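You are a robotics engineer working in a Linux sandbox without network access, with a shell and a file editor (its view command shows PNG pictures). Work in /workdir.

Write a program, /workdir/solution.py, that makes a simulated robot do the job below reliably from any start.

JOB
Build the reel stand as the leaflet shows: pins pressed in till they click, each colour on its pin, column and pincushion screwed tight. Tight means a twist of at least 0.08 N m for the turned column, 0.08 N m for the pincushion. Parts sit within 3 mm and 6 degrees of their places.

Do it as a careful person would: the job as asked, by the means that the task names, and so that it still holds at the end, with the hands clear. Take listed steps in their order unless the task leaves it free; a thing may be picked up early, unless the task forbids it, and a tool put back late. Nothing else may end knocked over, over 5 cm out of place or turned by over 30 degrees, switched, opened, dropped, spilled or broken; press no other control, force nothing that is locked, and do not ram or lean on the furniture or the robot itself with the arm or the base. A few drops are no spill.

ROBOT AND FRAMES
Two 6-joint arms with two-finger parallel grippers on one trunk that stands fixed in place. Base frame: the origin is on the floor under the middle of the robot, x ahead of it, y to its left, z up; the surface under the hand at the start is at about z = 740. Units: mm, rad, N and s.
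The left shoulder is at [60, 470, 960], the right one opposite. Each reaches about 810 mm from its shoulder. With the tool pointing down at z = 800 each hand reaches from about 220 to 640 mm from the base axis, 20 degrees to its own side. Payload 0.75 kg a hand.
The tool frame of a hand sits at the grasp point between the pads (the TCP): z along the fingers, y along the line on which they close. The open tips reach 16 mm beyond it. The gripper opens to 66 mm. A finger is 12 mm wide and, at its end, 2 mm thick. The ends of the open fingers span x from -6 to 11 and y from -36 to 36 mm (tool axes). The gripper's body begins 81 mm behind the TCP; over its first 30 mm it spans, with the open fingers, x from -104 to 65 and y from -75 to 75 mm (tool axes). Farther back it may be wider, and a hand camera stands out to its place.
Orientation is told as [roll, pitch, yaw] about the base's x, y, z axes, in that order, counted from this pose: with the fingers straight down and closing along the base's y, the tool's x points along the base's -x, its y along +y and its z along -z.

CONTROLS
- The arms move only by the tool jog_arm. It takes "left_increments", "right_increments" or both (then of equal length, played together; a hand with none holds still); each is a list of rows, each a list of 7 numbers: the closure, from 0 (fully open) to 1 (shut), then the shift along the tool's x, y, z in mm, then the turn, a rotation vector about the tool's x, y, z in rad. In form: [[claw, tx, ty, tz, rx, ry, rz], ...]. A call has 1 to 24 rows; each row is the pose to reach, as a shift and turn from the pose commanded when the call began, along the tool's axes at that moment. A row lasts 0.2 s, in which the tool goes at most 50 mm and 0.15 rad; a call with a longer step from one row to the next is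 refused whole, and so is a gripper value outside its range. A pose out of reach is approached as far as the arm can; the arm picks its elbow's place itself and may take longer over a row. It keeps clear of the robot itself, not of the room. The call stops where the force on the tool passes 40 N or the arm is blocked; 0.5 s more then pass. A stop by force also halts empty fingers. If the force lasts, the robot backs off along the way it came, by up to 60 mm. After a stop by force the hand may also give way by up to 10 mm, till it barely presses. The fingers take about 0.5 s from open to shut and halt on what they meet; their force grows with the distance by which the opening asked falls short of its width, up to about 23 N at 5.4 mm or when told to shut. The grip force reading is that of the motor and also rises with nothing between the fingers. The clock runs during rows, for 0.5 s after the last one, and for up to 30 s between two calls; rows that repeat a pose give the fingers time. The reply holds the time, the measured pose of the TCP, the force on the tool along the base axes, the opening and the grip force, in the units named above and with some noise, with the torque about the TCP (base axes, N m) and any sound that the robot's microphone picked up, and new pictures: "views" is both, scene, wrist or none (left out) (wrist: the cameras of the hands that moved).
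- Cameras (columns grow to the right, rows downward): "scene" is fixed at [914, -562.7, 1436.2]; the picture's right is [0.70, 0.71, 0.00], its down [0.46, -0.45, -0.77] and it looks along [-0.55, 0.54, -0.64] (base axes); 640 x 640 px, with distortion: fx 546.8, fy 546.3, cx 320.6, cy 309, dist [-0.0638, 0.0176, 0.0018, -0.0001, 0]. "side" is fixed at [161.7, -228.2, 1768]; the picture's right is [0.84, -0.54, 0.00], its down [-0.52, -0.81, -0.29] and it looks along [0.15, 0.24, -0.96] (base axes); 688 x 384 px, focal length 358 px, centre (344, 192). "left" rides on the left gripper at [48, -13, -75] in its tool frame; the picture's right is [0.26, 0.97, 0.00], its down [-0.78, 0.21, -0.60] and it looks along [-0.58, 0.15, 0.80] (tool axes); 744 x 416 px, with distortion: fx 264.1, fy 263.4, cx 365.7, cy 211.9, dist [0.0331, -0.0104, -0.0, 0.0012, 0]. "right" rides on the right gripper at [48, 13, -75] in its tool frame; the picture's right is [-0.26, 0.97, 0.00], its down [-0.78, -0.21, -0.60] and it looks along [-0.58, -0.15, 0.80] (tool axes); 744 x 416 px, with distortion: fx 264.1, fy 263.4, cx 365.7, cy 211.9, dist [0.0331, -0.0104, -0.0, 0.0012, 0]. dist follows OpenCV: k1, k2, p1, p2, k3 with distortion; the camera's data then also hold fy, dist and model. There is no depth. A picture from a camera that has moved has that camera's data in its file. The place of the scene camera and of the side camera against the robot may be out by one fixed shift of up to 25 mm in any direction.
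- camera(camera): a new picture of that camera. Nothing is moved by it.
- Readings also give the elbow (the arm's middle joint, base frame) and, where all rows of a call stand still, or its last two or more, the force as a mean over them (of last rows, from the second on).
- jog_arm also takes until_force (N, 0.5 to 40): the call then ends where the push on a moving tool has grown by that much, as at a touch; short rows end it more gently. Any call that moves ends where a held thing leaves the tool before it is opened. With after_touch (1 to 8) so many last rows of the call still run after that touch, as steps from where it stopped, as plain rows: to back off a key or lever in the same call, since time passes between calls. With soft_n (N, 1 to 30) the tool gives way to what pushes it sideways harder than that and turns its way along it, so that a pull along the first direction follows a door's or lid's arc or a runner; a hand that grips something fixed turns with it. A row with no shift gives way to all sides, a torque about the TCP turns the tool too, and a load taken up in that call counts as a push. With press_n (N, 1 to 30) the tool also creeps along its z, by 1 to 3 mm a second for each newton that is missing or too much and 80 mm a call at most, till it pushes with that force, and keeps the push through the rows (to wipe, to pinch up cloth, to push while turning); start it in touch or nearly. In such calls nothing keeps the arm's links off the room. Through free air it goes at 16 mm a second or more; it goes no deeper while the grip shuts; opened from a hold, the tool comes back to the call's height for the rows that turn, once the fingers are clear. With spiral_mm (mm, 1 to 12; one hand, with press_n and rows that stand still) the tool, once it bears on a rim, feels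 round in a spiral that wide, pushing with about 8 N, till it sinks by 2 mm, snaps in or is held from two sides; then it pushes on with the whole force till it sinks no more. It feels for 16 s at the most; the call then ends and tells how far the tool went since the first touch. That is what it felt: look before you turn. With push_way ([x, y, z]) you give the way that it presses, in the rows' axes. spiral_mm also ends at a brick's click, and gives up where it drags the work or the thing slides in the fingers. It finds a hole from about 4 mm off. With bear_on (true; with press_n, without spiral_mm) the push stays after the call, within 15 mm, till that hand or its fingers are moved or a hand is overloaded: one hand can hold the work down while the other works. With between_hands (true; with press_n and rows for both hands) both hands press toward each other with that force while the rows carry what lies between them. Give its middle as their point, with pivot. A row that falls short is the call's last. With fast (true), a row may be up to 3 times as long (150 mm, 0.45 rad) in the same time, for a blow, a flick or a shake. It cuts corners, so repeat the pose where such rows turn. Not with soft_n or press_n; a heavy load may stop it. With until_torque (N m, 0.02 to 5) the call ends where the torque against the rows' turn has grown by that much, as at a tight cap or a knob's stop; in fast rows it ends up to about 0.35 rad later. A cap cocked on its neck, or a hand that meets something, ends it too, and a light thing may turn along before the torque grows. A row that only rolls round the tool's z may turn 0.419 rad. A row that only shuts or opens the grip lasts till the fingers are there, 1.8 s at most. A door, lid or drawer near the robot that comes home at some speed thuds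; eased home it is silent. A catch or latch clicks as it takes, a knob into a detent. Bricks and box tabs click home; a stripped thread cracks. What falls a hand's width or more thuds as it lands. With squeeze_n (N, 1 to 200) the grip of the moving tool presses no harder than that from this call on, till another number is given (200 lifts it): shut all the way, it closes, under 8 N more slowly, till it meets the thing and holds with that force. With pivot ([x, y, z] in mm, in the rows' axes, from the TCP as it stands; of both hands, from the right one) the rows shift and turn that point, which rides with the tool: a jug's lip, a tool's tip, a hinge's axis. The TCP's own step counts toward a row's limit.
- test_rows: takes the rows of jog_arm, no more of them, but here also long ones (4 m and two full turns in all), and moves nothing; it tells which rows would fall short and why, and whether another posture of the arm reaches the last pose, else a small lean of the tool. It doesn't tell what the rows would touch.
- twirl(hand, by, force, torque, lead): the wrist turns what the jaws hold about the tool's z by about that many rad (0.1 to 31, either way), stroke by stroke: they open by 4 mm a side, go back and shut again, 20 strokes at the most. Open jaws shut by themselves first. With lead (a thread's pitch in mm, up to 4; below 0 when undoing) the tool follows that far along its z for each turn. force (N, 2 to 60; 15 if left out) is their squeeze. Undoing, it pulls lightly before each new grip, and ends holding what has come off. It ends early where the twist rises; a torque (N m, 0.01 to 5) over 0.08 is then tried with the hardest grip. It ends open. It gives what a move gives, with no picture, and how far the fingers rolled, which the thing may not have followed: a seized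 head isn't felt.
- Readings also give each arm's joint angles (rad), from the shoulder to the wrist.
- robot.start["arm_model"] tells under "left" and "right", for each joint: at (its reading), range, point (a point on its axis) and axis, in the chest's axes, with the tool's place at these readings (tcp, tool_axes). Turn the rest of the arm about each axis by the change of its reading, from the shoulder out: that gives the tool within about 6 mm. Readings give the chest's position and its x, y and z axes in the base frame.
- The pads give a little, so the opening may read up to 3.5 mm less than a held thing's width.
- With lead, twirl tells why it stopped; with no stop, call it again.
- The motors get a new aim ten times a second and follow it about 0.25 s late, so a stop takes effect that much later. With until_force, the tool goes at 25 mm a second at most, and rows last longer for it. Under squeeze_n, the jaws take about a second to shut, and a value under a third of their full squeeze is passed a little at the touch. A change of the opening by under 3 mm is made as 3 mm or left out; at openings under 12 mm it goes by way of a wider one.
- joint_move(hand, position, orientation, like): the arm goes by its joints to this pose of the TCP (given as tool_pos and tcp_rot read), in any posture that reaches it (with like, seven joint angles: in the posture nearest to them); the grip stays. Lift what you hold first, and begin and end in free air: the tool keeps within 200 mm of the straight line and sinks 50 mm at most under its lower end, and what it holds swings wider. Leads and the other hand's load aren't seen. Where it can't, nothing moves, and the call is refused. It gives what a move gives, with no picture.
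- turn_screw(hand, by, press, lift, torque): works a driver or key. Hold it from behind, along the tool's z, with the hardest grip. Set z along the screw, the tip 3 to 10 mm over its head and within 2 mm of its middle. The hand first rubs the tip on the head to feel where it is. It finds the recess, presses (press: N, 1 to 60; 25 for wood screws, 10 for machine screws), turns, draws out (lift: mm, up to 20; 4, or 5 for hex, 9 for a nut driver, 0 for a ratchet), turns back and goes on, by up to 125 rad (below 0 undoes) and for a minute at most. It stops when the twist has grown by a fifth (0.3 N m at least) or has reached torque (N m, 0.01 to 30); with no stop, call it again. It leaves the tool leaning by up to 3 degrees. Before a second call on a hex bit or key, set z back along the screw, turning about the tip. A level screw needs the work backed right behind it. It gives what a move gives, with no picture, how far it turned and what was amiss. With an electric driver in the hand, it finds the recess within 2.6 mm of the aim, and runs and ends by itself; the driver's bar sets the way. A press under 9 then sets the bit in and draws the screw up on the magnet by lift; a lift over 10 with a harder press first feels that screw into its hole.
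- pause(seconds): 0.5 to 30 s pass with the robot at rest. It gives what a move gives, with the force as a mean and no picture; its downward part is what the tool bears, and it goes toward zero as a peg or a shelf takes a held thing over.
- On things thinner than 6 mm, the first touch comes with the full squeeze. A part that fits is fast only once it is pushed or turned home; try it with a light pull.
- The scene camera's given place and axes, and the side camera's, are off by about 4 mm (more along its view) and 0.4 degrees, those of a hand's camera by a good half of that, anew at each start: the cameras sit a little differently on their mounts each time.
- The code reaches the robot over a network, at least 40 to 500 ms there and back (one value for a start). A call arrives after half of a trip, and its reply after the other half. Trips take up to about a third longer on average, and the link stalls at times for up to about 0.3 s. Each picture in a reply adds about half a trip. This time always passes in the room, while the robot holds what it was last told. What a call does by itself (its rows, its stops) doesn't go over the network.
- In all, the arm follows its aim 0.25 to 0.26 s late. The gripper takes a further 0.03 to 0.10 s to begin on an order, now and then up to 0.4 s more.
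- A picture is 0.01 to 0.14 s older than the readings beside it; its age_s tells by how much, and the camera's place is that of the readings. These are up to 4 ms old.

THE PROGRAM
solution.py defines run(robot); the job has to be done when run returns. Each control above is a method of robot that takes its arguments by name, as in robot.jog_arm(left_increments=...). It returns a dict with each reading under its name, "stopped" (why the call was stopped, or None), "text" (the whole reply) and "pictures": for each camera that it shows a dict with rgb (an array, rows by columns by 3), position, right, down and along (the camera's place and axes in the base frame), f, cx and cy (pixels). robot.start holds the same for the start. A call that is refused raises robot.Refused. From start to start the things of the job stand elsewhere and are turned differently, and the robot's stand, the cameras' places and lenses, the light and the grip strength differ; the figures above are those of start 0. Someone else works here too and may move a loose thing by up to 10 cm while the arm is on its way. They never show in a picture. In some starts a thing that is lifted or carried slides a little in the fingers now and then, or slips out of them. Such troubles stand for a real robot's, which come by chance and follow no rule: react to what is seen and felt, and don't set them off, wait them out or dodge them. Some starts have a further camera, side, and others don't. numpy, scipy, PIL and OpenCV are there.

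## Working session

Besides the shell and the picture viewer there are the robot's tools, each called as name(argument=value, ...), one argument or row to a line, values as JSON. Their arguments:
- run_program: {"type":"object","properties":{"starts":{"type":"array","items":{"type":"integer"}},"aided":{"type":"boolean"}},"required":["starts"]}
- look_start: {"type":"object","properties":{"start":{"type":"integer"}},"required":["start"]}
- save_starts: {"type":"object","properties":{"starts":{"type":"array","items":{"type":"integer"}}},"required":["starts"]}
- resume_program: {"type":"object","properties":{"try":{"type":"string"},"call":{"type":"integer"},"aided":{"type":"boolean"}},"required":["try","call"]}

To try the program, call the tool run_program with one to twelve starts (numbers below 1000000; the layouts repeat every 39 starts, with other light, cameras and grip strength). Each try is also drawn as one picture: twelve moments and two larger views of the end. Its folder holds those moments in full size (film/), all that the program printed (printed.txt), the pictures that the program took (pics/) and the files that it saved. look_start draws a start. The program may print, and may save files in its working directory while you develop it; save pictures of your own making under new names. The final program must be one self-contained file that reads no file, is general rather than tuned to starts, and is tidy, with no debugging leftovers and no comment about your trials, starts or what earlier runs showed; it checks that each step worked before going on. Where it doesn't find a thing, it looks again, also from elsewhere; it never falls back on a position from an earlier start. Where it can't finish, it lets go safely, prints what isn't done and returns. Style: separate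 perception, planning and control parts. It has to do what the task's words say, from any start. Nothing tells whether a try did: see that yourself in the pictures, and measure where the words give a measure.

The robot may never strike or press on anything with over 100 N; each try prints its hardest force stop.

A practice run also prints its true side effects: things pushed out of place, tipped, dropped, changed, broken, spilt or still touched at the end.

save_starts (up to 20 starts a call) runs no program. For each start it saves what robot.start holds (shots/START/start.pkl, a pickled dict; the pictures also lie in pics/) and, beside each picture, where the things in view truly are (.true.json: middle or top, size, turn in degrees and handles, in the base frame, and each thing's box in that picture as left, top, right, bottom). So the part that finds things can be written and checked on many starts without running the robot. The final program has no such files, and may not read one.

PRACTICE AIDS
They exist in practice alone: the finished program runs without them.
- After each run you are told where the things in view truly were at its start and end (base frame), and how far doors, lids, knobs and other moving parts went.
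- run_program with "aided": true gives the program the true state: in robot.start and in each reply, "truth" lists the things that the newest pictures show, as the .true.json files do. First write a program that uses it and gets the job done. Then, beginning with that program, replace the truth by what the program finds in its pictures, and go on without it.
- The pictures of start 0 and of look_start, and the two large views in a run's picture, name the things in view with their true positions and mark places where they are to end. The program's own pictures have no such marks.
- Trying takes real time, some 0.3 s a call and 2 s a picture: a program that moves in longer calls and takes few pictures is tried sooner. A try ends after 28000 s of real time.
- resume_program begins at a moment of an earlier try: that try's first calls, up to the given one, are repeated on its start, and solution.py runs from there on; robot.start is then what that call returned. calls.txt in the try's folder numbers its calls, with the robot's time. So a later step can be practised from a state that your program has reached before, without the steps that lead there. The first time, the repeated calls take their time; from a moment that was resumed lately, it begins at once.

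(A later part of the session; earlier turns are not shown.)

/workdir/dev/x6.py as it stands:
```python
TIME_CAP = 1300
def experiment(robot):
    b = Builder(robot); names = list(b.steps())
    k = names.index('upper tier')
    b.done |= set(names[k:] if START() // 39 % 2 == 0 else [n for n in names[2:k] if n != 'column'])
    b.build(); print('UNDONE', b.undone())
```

run_program(
  starts=[80,82,99,86,168,103,134,77,46,143,120,137],
  aided=true,
)

```text
start 80: the program ran to its end; ended at 883 s after 330 calls; force stops 0; side effects: none; picture: runs/019_start80/film.png
truly, at the start (base frame, mm): large reel middle [307.0, 113.0, 767.0], turned 16.0 degrees; large reel middle [362.0, -1.0, 767.0], turned -102.0 degrees; large reel middle [461.0, 173.0, 767.0], turned 162.0 degrees; large reel middle [440.0, 77.0, 767.0], turned -153.0 degrees; small reel middle [622.0, -382.0, 756.0], turned -63.0 degrees; small reel middle [487.0, -558.0, 760.0], turned 30.0 degrees; small reel middle [314.0, -183.0, 760.0], turned 169.0 degrees; upper tier middle [386.0, -559.0, 765.0], turned -14.0 degrees; silver thimble middle [309.0, -248.0, 757.0], turned 88.0 degrees; reel pin middle [543.0, 125.0, 774.0], turned -90.0 degrees; reel pin middle [543.0, 70.0, 774.0], turned -90.0 degrees; reel pin middle [543.0, 15.0, 774.0], turned -90.0 degrees; reel pin middle [543.0, -40.0, 774.0], turned -90.0 degrees; turned column middle [548.0, -330.0, 807.0], turned -90.0 degrees; pincushion middle [364.0, -120.0, 766.0], turned 54.0 degrees; stand parts board middle [448.0, -190.0, 749.0], turned -90.0 degrees
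truly, at the end (base frame, mm): large reel middle [448.0, -146.0, 793.0], turned -60.0 degrees; large reel middle [448.0, -236.0, 793.0], turned -126.0 degrees; large reel middle [537.0, -236.0, 793.0], turned 128.0 degrees; large reel middle [538.0, -146.0, 793.0], turned 102.0 degrees; small reel middle [622.0, -382.0, 756.0], turned -63.0 degrees; small reel middle [487.0, -558.0, 760.0], turned 30.0 degrees; small reel middle [314.0, -183.0, 760.0], turned 169.0 degrees; upper tier middle [386.0, -559.0, 765.0], turned -14.0 degrees; silver thimble middle [309.0, -248.0, 757.0], turned 88.0 degrees; reel pin middle [447.0, -146.0, 791.0], turned -48.0 degrees; reel pin middle [447.0, -236.0, 790.0], turned -88.0 degrees; reel pin middle [538.0, -146.0, 790.0], turned -165.0 degrees; reel pin middle [538.0, -236.0, 791.0], turned -149.0 degrees; turned column middle [493.0, -191.0, 824.0], turned 45.0 degrees; pincushion middle [364.0, -120.0, 766.0], turned 54.0 degrees; stand parts board middle [448.0, -190.0, 749.0], turned -90.0 degrees
UNDONE []

start 82: the program ran to its end; ended at 1163 s after 417 calls; force stops 0; side effects: none; picture: runs/019_start82/film.png
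truly, at the start (base frame, mm): large reel middle [404.0, 144.0, 767.0], turned -42.0 degrees; large reel middle [323.0, 125.0, 764.0], turned 46.0 degrees; large reel middle [349.0, -140.0, 767.0], turned 164.0 degrees; large reel middle [380.0, 205.0, 767.0], turned -59.0 degrees; small reel middle [483.0, -307.0, 760.0], turned 1.0 degrees; small reel middle [348.0, -317.0, 760.0], turned 159.0 degrees; small reel middle [458.0, -250.0, 760.0], turned 167.0 degrees; upper tier middle [371.0, -432.0, 765.0], turned 88.0 degrees; silver thimble middle [513.0, -241.0, 757.0], turned 142.0 degrees; reel pin middle [593.0, 225.0, 774.0], turned -90.0 degrees; reel pin middle [593.0, 170.0, 774.0], turned -90.0 degrees; reel pin middle [593.0, 115.0, 774.0], turned -90.0 degrees; reel pin middle [593.0, 60.0, 774.0], turned -90.0 degrees; turned column middle [598.0, -230.0, 807.0], turned -90.0 degrees; pincushion middle [409.0, -54.0, 766.0], turned -147.0 degrees; stand parts board middle [498.0, -90.0, 749.0], turned -90.0 degrees
truly, at the end (base frame, mm): large reel middle [404.0, 144.0, 767.0], turned -42.0 degrees; large reel middle [323.0, 125.0, 764.0], turned 46.0 degrees; large reel middle [588.0, -136.0, 793.0], turned -136.0 degrees; large reel middle [380.0, 205.0, 767.0], turned -59.0 degrees; small reel middle [483.0, -307.0, 760.0], turned 1.0 degrees; small reel middle [348.0, -317.0, 760.0], turned 159.0 degrees; small reel middle [458.0, -250.0, 760.0], turned 167.0 degrees; upper tier middle [371.0, -432.0, 765.0], turned 88.0 degrees; silver thimble middle [513.0, -241.0, 757.0], turned 142.0 degrees; reel pin middle [498.0, -135.0, 791.0], turned -78.0 degrees; reel pin middle [588.0, -136.0, 790.0], turned -153.0 degrees; reel pin middle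 [498.0, -45.0, 791.0], turned -105.0 degrees; turned column middle [543.0, -91.0, 824.0], turned -30.0 degrees; pincushion middle [409.0, -54.0, 766.0], turned -146.0 degrees
pin for the green reel: the pin did not click
pin for the green reel: the pin did not click
pin for the green reel: the pin did not click
pin for the green reel: the pin did not click
green reel: no grip brings the green reel to its place
green reel: no grip brings the green reel to its place
green reel: no grip brings the green reel to its place
green reel: no grip brings the green reel to its place
green reel: no grip brings the green reel to its place
green reel: no grip brings the green reel to its place
green reel: no grip brings the green reel to its place
green reel: no grip brings the green reel to its place
UNDONE ['green reel', 'yellow reel', 'red reel', 'check of the large reels']

start 99: the program ran to its end; ended at 942 s after 350 calls; force stops 0; side effects: none; picture: runs/019_start99/film.png
truly, at the start (base frame, mm): large reel middle [447.0, 9.0, 767.0], turned 92.0 degrees; large reel middle [220.0, 101.0, 764.0], turned 105.0 degrees; large reel middle [352.0, 7.0, 767.0], turned 96.0 degrees; large reel middle [280.0, 29.0, 767.0], turned 154.0 degrees; small reel middle [350.0, -530.0, 760.0], turned -70.0 degrees; small reel middle [303.0, -446.0, 760.0], turned -74.0 degrees; small reel middle [358.0, -338.0, 760.0], turned -52.0 degrees; upper tier middle [485.0, -420.0, 765.0], turned -104.0 degrees; silver thimble middle [295.0, -343.0, 757.0], turned 2.0 degrees; reel pin middle [493.0, 125.0, 774.0], turned -90.0 degrees; reel pin middle [493.0, 70.0, 774.0], turned -90.0 degrees; reel pin middle [493.0, 15.0, 774.0], turned -90.0 degrees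; reel pin middle [493.0, -40.0, 774.0], turned -90.0 degrees; turned column middle [498.0, -330.0, 807.0], turned -90.0 degrees; pincushion middle [317.0, -97.0, 766.0], turned 136.0 degrees; stand parts board middle [398.0, -190.0, 749.0], turned -90.0 degrees
truly, at the end (base frame, mm): large reel middle [448.0, 9.0, 767.0], turned 91.0 degrees; large reel middle [220.0, 101.0, 764.0], turned 104.0 degrees; large reel middle [488.0, -236.0, 793.0], turned 95.0 degrees; large reel middle [488.0, -146.0, 793.0], turned -135.0 degrees; small reel middle [350.0, -530.0, 760.0], turned -70.0 degrees; small reel middle [303.0, -446.0, 760.0], turned -74.0 degrees; small reel middle [358.0, -338.0, 760.0], turned -52.0 degrees; upper tier middle [485.0, -420.0, 765.0], turned -104.0 degrees; silver thimble middle [295.0, -343.0, 757.0], turned 2.0 degrees; reel pin middle [398.0, -146.0, 791.0], turned -30.0 degrees; reel pin middle [398.0, -236.0, 791.0], turned 149.0 degrees; reel pin middle [488.0, -146.0, 791.0], turned -55.0 degrees; reel pin middle [488.0, -236.0, 791.0], turned -138.0 degrees; turned column middle [443.0, -191.0, 824.0], turned 60.0 degrees; pincushion middle [318.0, -97.0, 766.0], turned 136.0 degrees; stand parts board middle [399.0, -190.0, 749.0], turned -90.0 degrees
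yellow reel: the fingers missed the yellow reel
yellow reel: the fingers missed the yellow reel
yellow reel: the fingers missed the yellow reel
yellow reel: the fingers missed the yellow reel
yellow reel: the fingers missed the yellow reel
yellow reel: the fingers missed the yellow reel
yellow reel: the fingers missed the yellow reel
yellow reel: the fingers missed the yellow reel
UNDONE ['yellow reel', 'red reel', 'check of the large reels']

start 86: the program ran to its end; ended at 951 s after 340 calls; force stops 0; side effects: none; picture: runs/019_start86/film.png
truly, at the start (base frame, mm): large reel middle [387.0, 357.0, 767.0], turned -14.0 degrees; large reel middle [294.0, 277.0, 767.0], turned 149.0 degrees; large reel middle [291.0, 4.0, 767.0], turned -113.0 degrees; large reel middle [494.0, 350.0, 767.0], turned 146.0 degrees; small reel middle [297.0, -263.0, 760.0], turned 143.0 degrees; small reel middle [333.0, -210.0, 760.0], turned 119.0 degrees; small reel middle [268.0, -192.0, 751.0], turned -74.0 degrees; upper tier middle [582.0, -314.0, 765.0], turned 117.0 degrees; silver thimble middle [499.0, -171.0, 757.0], turned 20.0 degrees; reel pin middle [543.0, 325.0, 774.0], turned -90.0 degrees; reel pin middle [543.0, 270.0, 774.0], turned -90.0 degrees; reel pin middle [543.0, 215.0, 774.0], turned -90.0 degrees; reel pin middle [543.0, 160.0, 774.0], turned -90.0 degrees; turned column middle [548.0, -130.0, 807.0], turned -90.0 degrees; pincushion middle [372.0, 161.0, 766.0], turned -84.0 degrees; stand parts board middle [448.0, 10.0, 749.0], turned -90.0 degrees
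truly, at the end (base frame, mm): large reel middle [448.0, 56.0, 793.0], turned 68.0 degrees; large reel middle [447.0, -34.0, 793.0], turned -114.0 degrees; large reel middle [538.0, -35.0, 793.0], turned 172.0 degrees; large reel middle [537.0, 55.0, 793.0], turned 175.0 degrees; small reel middle [297.0, -263.0, 760.0], turned 143.0 degrees; small reel middle [333.0, -210.0, 760.0], turned 119.0 degrees; small reel middle [268.0, -192.0, 751.0], turned -74.0 degrees; upper tier middle [582.0, -314.0, 765.0], turned 117.0 degrees; silver thimble middle [499.0, -171.0, 757.0], turned 20.0 degrees; reel pin middle [448.0, 55.0, 790.0], turned -120.0 degrees; reel pin middle [448.0, -35.0, 791.0], turned -68.0 degrees; reel pin middle [538.0, 55.0, 790.0], turned -161.0 degrees; reel pin middle [538.0, -35.0, 791.0], turned 180.0 degrees; turned column middle [493.0, 10.0, 824.0], turned 0.0 degrees; pincushion middle [372.0, 161.0, 766.0], turned -84.0 degrees; teal stitched napkin middle [636.0, 602.0, 741.0], its own corners [[768.0, 480.0, 741.0], [759.0, 724.0, 742.0], [513.0, 718.0, 741.0], [521.0, 474.0, 743.0]], 100% lying open
UNDONE []

start 168: the program ran to its end; ended at 906 s after 368 calls; force stops 0; side effects: none; picture: runs/019_start168/film.png
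truly, at the start (base frame, mm): large reel middle [436.0, 181.0, 767.0], turned -174.0 degrees; large reel middle [388.0, 322.0, 767.0], turned 78.0 degrees; large reel middle [286.0, 353.0, 764.0], turned 64.0 degrees; large reel middle [272.0, 247.0, 767.0], turned 90.0 degrees; small reel middle [399.0, -350.0, 760.0], turned -165.0 degrees; small reel middle [387.0, -286.0, 760.0], turned -78.0 degrees; small reel middle [282.0, 63.0, 760.0], turned 109.0 degrees; upper tier middle [544.0, -348.0, 765.0], turned -78.0 degrees; silver thimble middle [269.0, 117.0, 757.0], turned -88.0 degrees; reel pin middle [493.0, 275.0, 774.0], turned -90.0 degrees; reel pin middle [493.0, 220.0, 774.0], turned -90.0 degrees; reel pin middle [493.0, 165.0, 774.0], turned -90.0 degrees; reel pin middle [493.0, 110.0, 774.0], turned -90.0 degrees; turned column middle [498.0, -180.0, 807.0], turned -90.0 degrees; pincushion middle [335.0, 128.0, 766.0], turned -175.0 degrees; stand parts board middle [398.0, -40.0, 749.0], turned -90.0 degrees
truly, at the end (base frame, mm): large reel middle [398.0, 5.0, 793.0], turned 171.0 degrees; large reel middle [398.0, -86.0, 793.0], turned -23.0 degrees; large reel middle [488.0, -86.0, 793.0], turned -100.0 degrees; large reel middle [487.0, 5.0, 793.0], turned -156.0 degrees; small reel middle [399.0, -350.0, 760.0], turned -165.0 degrees; small reel middle [387.0, -286.0, 760.0], turned -78.0 degrees; small reel middle [282.0, 63.0, 760.0], turned 109.0 degrees; upper tier middle [544.0, -348.0, 765.0], turned -78.0 degrees; silver thimble middle [269.0, 117.0, 757.0], turned -88.0 degrees; reel pin middle [398.0, 5.0, 791.0], turned -135.0 degrees; reel pin middle [397.0, -85.0, 790.0], turned -166.0 degrees; reel pin middle [488.0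, 4.0, 791.0], turned -58.0 degrees; reel pin middle [487.0, -86.0, 791.0], turned -176.0 degrees; turned column middle [443.0, -40.0, 824.0], turned -16.0 degrees; pincushion middle [335.0, 128.0, 766.0], turned -175.0 degrees; teal stitched napkin middle [586.0, 552.0, 741.0], its own corners [[718.0, 430.0, 741.0], [709.0, 674.0, 742.0], [463.0, 668.0, 741.0], [471.0, 424.0, 743.0]], 100% lying open
UNDONE []

start 103: the program ran to its end; ended at 1045 s after 405 calls; force stops 0; side effects: none; picture: runs/019_start103/film.png
truly, at the start (base frame, mm): large reel middle [354.0, 283.0, 767.0], turned 155.0 degrees; large reel middle [463.0, 279.0, 767.0], turned -151.0 degrees; large reel middle [479.0, 114.0, 767.0], turned -95.0 degrees; large reel middle [540.0, 256.0, 767.0], turned 123.0 degrees; small reel middle [368.0, -374.0, 760.0], turned -136.0 degrees; small reel middle [361.0, -290.0, 760.0], turned 163.0 degrees; small reel middle [525.0, -229.0, 760.0], turned -85.0 degrees; upper tier middle [525.0, -361.0, 765.0], turned 123.0 degrees; silver thimble middle [377.0, -74.0, 757.0], turned -41.0 degrees; reel pin middle [593.0, 225.0, 774.0], turned -90.0 degrees; reel pin middle [593.0, 170.0, 774.0], turned -90.0 degrees; reel pin middle [593.0, 115.0, 774.0], turned -90.0 degrees; reel pin middle [593.0, 60.0, 774.0], turned -90.0 degrees; turned column middle [598.0, -230.0, 807.0], turned -90.0 degrees; pincushion middle [407.0, 71.0, 766.0], turned 71.0 degrees; stand parts board middle [498.0, -90.0, 749.0], turned -90.0 degrees
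truly, at the end (base frame, mm): large reel middle [497.0, -45.0, 793.0], turned 36.0 degrees; large reel middle [497.0, -136.0, 793.0], turned 156.0 degrees; large reel middle [587.0, -136.0, 793.0], turned -157.0 degrees; large reel middle [588.0, -46.0, 793.0], turned -118.0 degrees; small reel middle [368.0, -374.0, 760.0], turned -136.0 degrees; small reel middle [361.0, -290.0, 760.0], turned 163.0 degrees; small reel middle [525.0, -229.0, 760.0], turned -85.0 degrees; upper tier middle [525.0, -361.0, 765.0], turned 123.0 degrees; silver thimble middle [377.0, -74.0, 757.0], turned -41.0 degrees; reel pin middle [497.0, -136.0, 791.0], turned -65.0 degrees; reel pin middle [588.0, -46.0, 791.0], turned 174.0 degrees; reel pin middle [587.0, -136.0, 791.0], turned -135.0 degrees; reel pin middle [497.0, -46.0, 790.0], turned -104.0 degrees; turned column middle [542.0, -91.0, 824.0], turned -30.0 degrees; pincushion middle [407.0, 71.0, 766.0], turned 71.0 degrees
UNDONE []

start 134: the program ran to its end; ended at 966 s after 328 calls; force stops 0; side effects: none; picture: runs/019_start134/film.png
truly, at the start (base frame, mm): large reel middle [332.0, 143.0, 767.0], turned 95.0 degrees; large reel middle [431.0, 123.0, 767.0], turned 97.0 degrees; large reel middle [493.0, -70.0, 767.0], turned -114.0 degrees; large reel middle [278.0, 34.0, 765.0], turned -130.0 degrees; small reel middle [467.0, -564.0, 760.0], turned -118.0 degrees; small reel middle [563.0, -517.0, 760.0], turned 74.0 degrees; small reel middle [306.0, -152.0, 760.0], turned 169.0 degrees; upper tier middle [447.0, -454.0, 765.0], turned 116.0 degrees; silver thimble middle [623.0, -348.0, 749.0], turned -90.0 degrees; reel pin middle [543.0, 125.0, 774.0], turned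 -90.0 degrees; reel pin middle [543.0, 70.0, 774.0], turned -90.0 degrees; reel pin middle [543.0, 15.0, 774.0], turned -90.0 degrees; reel pin middle [543.0, -40.0, 774.0], turned -90.0 degrees; turned column middle [548.0, -330.0, 807.0], turned -90.0 degrees; pincushion middle [342.0, -214.0, 766.0], turned 126.0 degrees; stand parts board middle [448.0, -190.0, 749.0], turned -90.0 degrees
truly, at the end (base frame, mm): large reel middle [332.0, 143.0, 767.0], turned 95.0 degrees; large reel middle [431.0, 123.0, 767.0], turned 97.0 degrees; large reel middle [493.0, -70.0, 767.0], turned -114.0 degrees; large reel middle [278.0, 34.0, 765.0], turned -130.0 degrees; small reel middle [466.0, -166.0, 858.0], turned -171.0 degrees; small reel middle [466.0, -216.0, 858.0], turned 96.0 degrees; small reel middle [517.0, -217.0, 858.0], turned 92.0 degrees; upper tier middle [492.0, -191.0, 857.0], turned -90.0 degrees; silver thimble middle [518.0, -165.0, 855.0], turned -161.0 degrees; reel pin middle [543.0, 125.0, 774.0], turned -90.0 degrees; reel pin middle [543.0, 70.0, 774.0], turned -90.0 degrees; reel pin middle [543.0, 15.0, 774.0], turned -90.0 degrees; reel pin middle [543.0, -40.0, 774.0], turned -90.0 degrees; turned column middle [492.0, -191.0, 824.0], turned 74.0 degrees; pincushion middle [492.0, -191.0, 896.0], turned 78.0 degrees; stand parts board middle [448.0, -190.0, 749.0], turned -90.0 degrees
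turn of the bare tier: the upper tier does not stay at its turn
UNDONE []

start 77: the program ran to its end; ended at 810 s after 287 calls; force stops 0; side effects: none; picture: runs/019_start77/film.png
truly, at the start (base frame, mm): large reel middle [438.0, 259.0, 767.0], turned 117.0 degrees; large reel middle [394.0, -151.0, 767.0], turned -78.0 degrees; large reel middle [497.0, 136.0, 767.0], turned 48.0 degrees; large reel middle [280.0, 219.0, 765.0], turned 93.0 degrees; small reel middle [515.0, -373.0, 760.0], turned -31.0 degrees; small reel middle [267.0, -354.0, 751.0], turned -81.0 degrees; small reel middle [334.0, -132.0, 760.0], turned -162.0 degrees; upper tier middle [462.0, -250.0, 765.0], turned -10.0 degrees; silver thimble middle [270.0, -98.0, 748.0], turned 88.0 degrees; reel pin middle [543.0, 275.0, 774.0], turned -90.0 degrees; reel pin middle [543.0, 220.0, 774.0], turned -90.0 degrees; reel pin middle [543.0, 165.0, 774.0], turned -90.0 degrees; reel pin middle [543.0, 110.0, 774.0], turned -90.0 degrees; turned column middle [548.0, -180.0, 807.0], turned -90.0 degrees; pincushion middle [371.0, 30.0, 766.0], turned 47.0 degrees; stand parts board middle [448.0, -40.0, 749.0], turned -90.0 degrees
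truly, at the end (base frame, mm): large reel middle [438.0, 259.0, 767.0], turned 117.0 degrees; large reel middle [394.0, -151.0, 767.0], turned -78.0 degrees; large reel middle [497.0, 136.0, 767.0], turned 49.0 degrees; large reel middle [279.0, 219.0, 765.0], turned 93.0 degrees; small reel middle [467.0, -13.0, 858.0], turned 16.0 degrees; small reel middle [465.0, -66.0, 858.0], turned -173.0 degrees; small reel middle [517.0, -68.0, 858.0], turned -64.0 degrees; upper tier middle [492.0, -41.0, 857.0], turned -93.0 degrees; silver thimble middle [270.0, -98.0, 748.0], turned 88.0 degrees; reel pin middle [543.0, 275.0, 774.0], turned -90.0 degrees; reel pin middle [543.0, 220.0, 774.0], turned -90.0 degrees; reel pin middle [543.0, 165.0, 774.0], turned -90.0 degrees; reel pin middle [543.0, 110.0, 774.0], turned -90.0 degrees; turned column middle [492.0, -41.0, 824.0], turned -46.0 degrees; pincushion middle [371.0, 30.0, 766.0], turned 47.0 degrees; teal stitched napkin middle [636.0, 552.0, 741.0], its own corners [[768.0, 430.0, 741.0], [759.0, 674.0, 742.0], [513.0, 668.0, 741.0], [521.0, 424.0, 743.0]], 100% lying open
thimble: the fingers missed the thimble
thimble: the fingers missed the thimble
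thimble: the fingers missed the thimble
thimble: the fingers missed the thimble
thimble: the fingers missed the thimble
thimble: the fingers missed the thimble
thimble: the fingers missed the thimble
thimble: the fingers missed the thimble
UNDONE ['thimble', 'turn of the loaded tier', 'pincushion', 'check of the whole']

start 46: the program ran to its end; ended at 849 s after 314 calls; force stops 0; side effects: none; picture: runs/019_start46/film.png
truly, at the start (base frame, mm): large reel middle [307.0, 165.0, 767.0], turned 58.0 degrees; large reel middle [506.0, 298.0, 765.0], turned 45.0 degrees; large reel middle [294.0, -31.0, 767.0], turned 6.0 degrees; large reel middle [308.0, 253.0, 767.0], turned -102.0 degrees; small reel middle [402.0, -330.0, 760.0], turned 77.0 degrees; small reel middle [599.0, -392.0, 760.0], turned 47.0 degrees; small reel middle [268.0, -187.0, 751.0], turned -98.0 degrees; upper tier middle [403.0, -480.0, 764.0], turned 28.0 degrees; silver thimble middle [377.0, 124.0, 757.0], turned 128.0 degrees; reel pin middle [543.0, 225.0, 774.0], turned -90.0 degrees; reel pin middle [543.0, 170.0, 774.0], turned -90.0 degrees; reel pin middle [543.0, 115.0, 774.0], turned -90.0 degrees; reel pin middle [543.0, 60.0, 774.0], turned -90.0 degrees; turned column middle [548.0, -230.0, 807.0], turned -90.0 degrees; pincushion middle [423.0, 49.0, 766.0], turned -108.0 degrees; stand parts board middle [448.0, -90.0, 749.0], turned -90.0 degrees
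truly, at the end (base frame, mm): large reel middle [307.0, 165.0, 767.0], turned 58.0 degrees; large reel middle [506.0, 298.0, 765.0], turned 45.0 degrees; large reel middle [294.0, -31.0, 767.0], turned 6.0 degrees; large reel middle [308.0, 253.0, 767.0], turned -102.0 degrees; small reel middle [465.0, -65.0, 858.0], turned -26.0 degrees; small reel middle [466.0, -117.0, 858.0], turned 76.0 degrees; small reel middle [517.0, -118.0, 858.0], turned -6.0 degrees; upper tier middle [491.0, -91.0, 857.0], turned -91.0 degrees; silver thimble middle [517.0, -65.0, 855.0], turned 97.0 degrees; reel pin middle [543.0, 225.0, 774.0], turned -90.0 degrees; reel pin middle [543.0, 170.0, 774.0], turned -90.0 degrees; reel pin middle [543.0, 115.0, 774.0], turned -90.0 degrees; reel pin middle [543.0, 60.0, 774.0], turned -90.0 degrees; turned column middle [492.0, -91.0, 824.0], turned 30.0 degrees; pincushion middle [492.0, -91.0, 896.0], turned -177.0 degrees; teal stitched napkin middle [636.0, 502.0, 741.0], its own corners [[768.0, 380.0, 741.0], [759.0, 624.0, 742.0], [513.0, 618.0, 741.0], [521.0, 374.0, 743.0]], 100% lying open
UNDONE []

start 143: the program ran to its end; ended at 1001 s after 383 calls; force stops 0; side effects: none; picture: runs/019_start143/film.png
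truly, at the start (base frame, mm): large reel middle [388.0, 237.0, 767.0], turned -90.0 degrees; large reel middle [374.0, 5.0, 767.0], turned -22.0 degrees; large reel middle [342.0, 137.0, 767.0], turned 38.0 degrees; large reel middle [455.0, 279.0, 767.0], turned -33.0 degrees; small reel middle [466.0, -490.0, 751.0], turned -173.0 degrees; small reel middle [485.0, -313.0, 760.0], turned -117.0 degrees; small reel middle [427.0, -143.0, 760.0], turned 93.0 degrees; upper tier middle [396.0, -349.0, 765.0], turned -169.0 degrees; silver thimble middle [348.0, -149.0, 757.0], turned -172.0 degrees; reel pin middle [593.0, 225.0, 774.0], turned -90.0 degrees; reel pin middle [593.0, 170.0, 774.0], turned -90.0 degrees; reel pin middle [593.0, 115.0, 774.0], turned -90.0 degrees; reel pin middle [593.0, 60.0, 774.0], turned -90.0 degrees; turned column middle [598.0, -230.0, 807.0], turned -90.0 degrees; pincushion middle [420.0, -83.0, 766.0], turned -111.0 degrees; stand parts board middle [498.0, -90.0, 749.0], turned -90.0 degrees
truly, at the end (base frame, mm): large reel middle [388.0, 237.0, 767.0], turned -90.0 degrees; large reel middle [374.0, 5.0, 767.0], turned -22.0 degrees; large reel middle [342.0, 137.0, 767.0], turned 38.0 degrees; large reel middle [455.0, 279.0, 767.0], turned -33.0 degrees; small reel middle [517.0, -64.0, 858.0], turned -168.0 degrees; small reel middle [516.0, -116.0, 858.0], turned -136.0 degrees; small reel middle [568.0, -117.0, 858.0], turned 72.0 degrees; upper tier middle [543.0, -91.0, 857.0], turned -91.0 degrees; silver thimble middle [569.0, -65.0, 855.0], turned 97.0 degrees; reel pin middle [593.0, 225.0, 774.0], turned -90.0 degrees; reel pin middle [593.0, 170.0, 774.0], turned -90.0 degrees; reel pin middle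 [593.0, 115.0, 774.0], turned -90.0 degrees; reel pin middle [593.0, 60.0, 774.0], turned -90.0 degrees; turned column middle [543.0, -90.0, 824.0], turned -60.0 degrees; pincushion middle [543.0, -90.0, 896.0], turned -149.0 degrees
UNDONE []

start 120: the program ran to its end; ended at 1138 s after 386 calls; force stops 0; side effects: none; picture: runs/019_start120/film.png
truly, at the start (base frame, mm): large reel middle [401.0, 274.0, 767.0], turned -43.0 degrees; large reel middle [375.0, 179.0, 767.0], turned -95.0 degrees; large reel middle [490.0, 64.0, 767.0], turned 2.0 degrees; large reel middle [290.0, 265.0, 767.0], turned -63.0 degrees; small reel middle [435.0, -296.0, 760.0], turned -36.0 degrees; small reel middle [273.0, -403.0, 756.0], turned 88.0 degrees; small reel middle [265.0, -154.0, 751.0], turned -98.0 degrees; upper tier middle [362.0, -413.0, 765.0], turned 8.0 degrees; silver thimble middle [315.0, 20.0, 757.0], turned -19.0 degrees; reel pin middle [543.0, 225.0, 774.0], turned -90.0 degrees; reel pin middle [543.0, 170.0, 774.0], turned -90.0 degrees; reel pin middle [543.0, 115.0, 774.0], turned -90.0 degrees; reel pin middle [543.0, 60.0, 774.0], turned -90.0 degrees; turned column middle [548.0, -230.0, 807.0], turned -90.0 degrees; pincushion middle [376.0, -63.0, 766.0], turned 177.0 degrees; stand parts board middle [448.0, -90.0, 749.0], turned -90.0 degrees
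truly, at the end (base frame, mm): large reel middle [401.0, 274.0, 767.0], turned -43.0 degrees; large reel middle [375.0, 179.0, 767.0], turned -95.0 degrees; large reel middle [490.0, 64.0, 767.0], turned 2.0 degrees; large reel middle [290.0, 265.0, 767.0], turned -63.0 degrees; small reel middle [467.0, -65.0, 858.0], turned -55.0 degrees; small reel middle [467.0, -117.0, 858.0], turned -24.0 degrees; small reel middle [518.0, -117.0, 858.0], turned -14.0 degrees; upper tier middle [493.0, -91.0, 857.0], turned -90.0 degrees; silver thimble middle [519.0, -66.0, 855.0], turned -34.0 degrees; reel pin middle [543.0, 225.0, 774.0], turned -90.0 degrees; reel pin middle [543.0, 170.0, 774.0], turned -90.0 degrees; reel pin middle [543.0, 115.0, 774.0], turned -90.0 degrees; reel pin middle [543.0, 60.0, 774.0], turned -90.0 degrees; turned column middle [493.0, -90.0, 824.0], turned 45.0 degrees; pincushion middle [493.0, -90.0, 896.0], turned 161.0 degrees; teal stitched napkin middle [636.0, 502.0, 741.0], its own corners [[768.0, 380.0, 741.0], [759.0, 624.0, 742.0], [513.0, 618.0, 741.0], [521.0, 374.0, 743.0]], 100% lying open
thimble: the thimble has not gone down
thimble: the thimble has not gone down
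UNDONE []

start 137: the program ran to its end; ended at 859 s after 309 calls; force stops 0; side effects: none; picture: runs/019_start137/film.png
truly, at the start (base frame, mm): large reel middle [278.0, 105.0, 767.0], turned 43.0 degrees; large reel middle [373.0, 128.0, 767.0], turned -141.0 degrees; large reel middle [276.0, -151.0, 767.0], turned 121.0 degrees; large reel middle [326.0, 197.0, 767.0], turned 70.0 degrees; small reel middle [423.0, -374.0, 760.0], turned -28.0 degrees; small reel middle [350.0, -439.0, 760.0], turned -11.0 degrees; small reel middle [281.0, -228.0, 760.0], turned -128.0 degrees; upper tier middle [488.0, -495.0, 765.0], turned 9.0 degrees; silver thimble middle [451.0, 1.0, 757.0], turned -43.0 degrees; reel pin middle [493.0, 175.0, 774.0], turned -90.0 degrees; reel pin middle [493.0, 120.0, 774.0], turned -90.0 degrees; reel pin middle [493.0, 65.0, 774.0], turned -90.0 degrees; reel pin middle [493.0, 10.0, 774.0], turned -90.0 degrees; turned column middle [498.0, -280.0, 807.0], turned -90.0 degrees; pincushion middle [319.0, -63.0, 766.0], turned 88.0 degrees; stand parts board middle [398.0, -140.0, 749.0], turned -90.0 degrees
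truly, at the end (base frame, mm): large reel middle [278.0, 105.0, 767.0], turned 43.0 degrees; large reel middle [373.0, 128.0, 767.0], turned -141.0 degrees; large reel middle [276.0, -151.0, 767.0], turned 121.0 degrees; large reel middle [326.0, 197.0, 767.0], turned 70.0 degrees; small reel middle [417.0, -114.0, 858.0], turned 47.0 degrees; small reel middle [417.0, -166.0, 858.0], turned 33.0 degrees; small reel middle [469.0, -165.0, 858.0], turned 172.0 degrees; upper tier middle [443.0, -140.0, 857.0], turned -90.0 degrees; silver thimble middle [469.0, -114.0, 855.0], turned 2.0 degrees; reel pin middle [493.0, 175.0, 774.0], turned -90.0 degrees; reel pin middle [493.0, 120.0, 774.0], turned -90.0 degrees; reel pin middle [493.0, 65.0, 774.0], turned -90.0 degrees; reel pin middle [493.0, 10.0, 774.0], turned -90.0 degrees; turned column middle [442.0, -141.0, 824.0], turned 45.0 degrees; pincushion middle [442.0, -141.0, 896.0], turned 70.0 degrees; teal stitched napkin middle [586.0, 452.0, 741.0], its own corners [[718.0, 330.0, 741.0], [709.0, 574.0, 742.0], [463.0, 568.0, 741.0], [471.0, 324.0, 743.0]], 100% lying open
upper tier: the upper tier is not where it was
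UNDONE []
```

```bash
cd /workdir && ls && wc -l src/*.py dev/hook.py dev/x6.py && ls runs | tail -20
```

```text
build.sh
dev
mon.sh
pics
runs
shots
solution.py
src
start0
tools_m.py
v
    89 src/a_basics.py
   331 src/b_models.py
   716 src/c_perception.py
   269 src/d_planning.py
   182 src/e_control.py
   599 src/f_job.py
   153 dev/hook.py
     6 dev/x6.py
  2345 total
017_start2
017_start23
017_start42
017_start47
017_start51
017_start56
017_start59
017_start65
019_start103
019_start120
019_start134
019_start137
019_start143
019_start168
019_start46
019_start77
019_start80
019_start82
019_start86
019_start99
```

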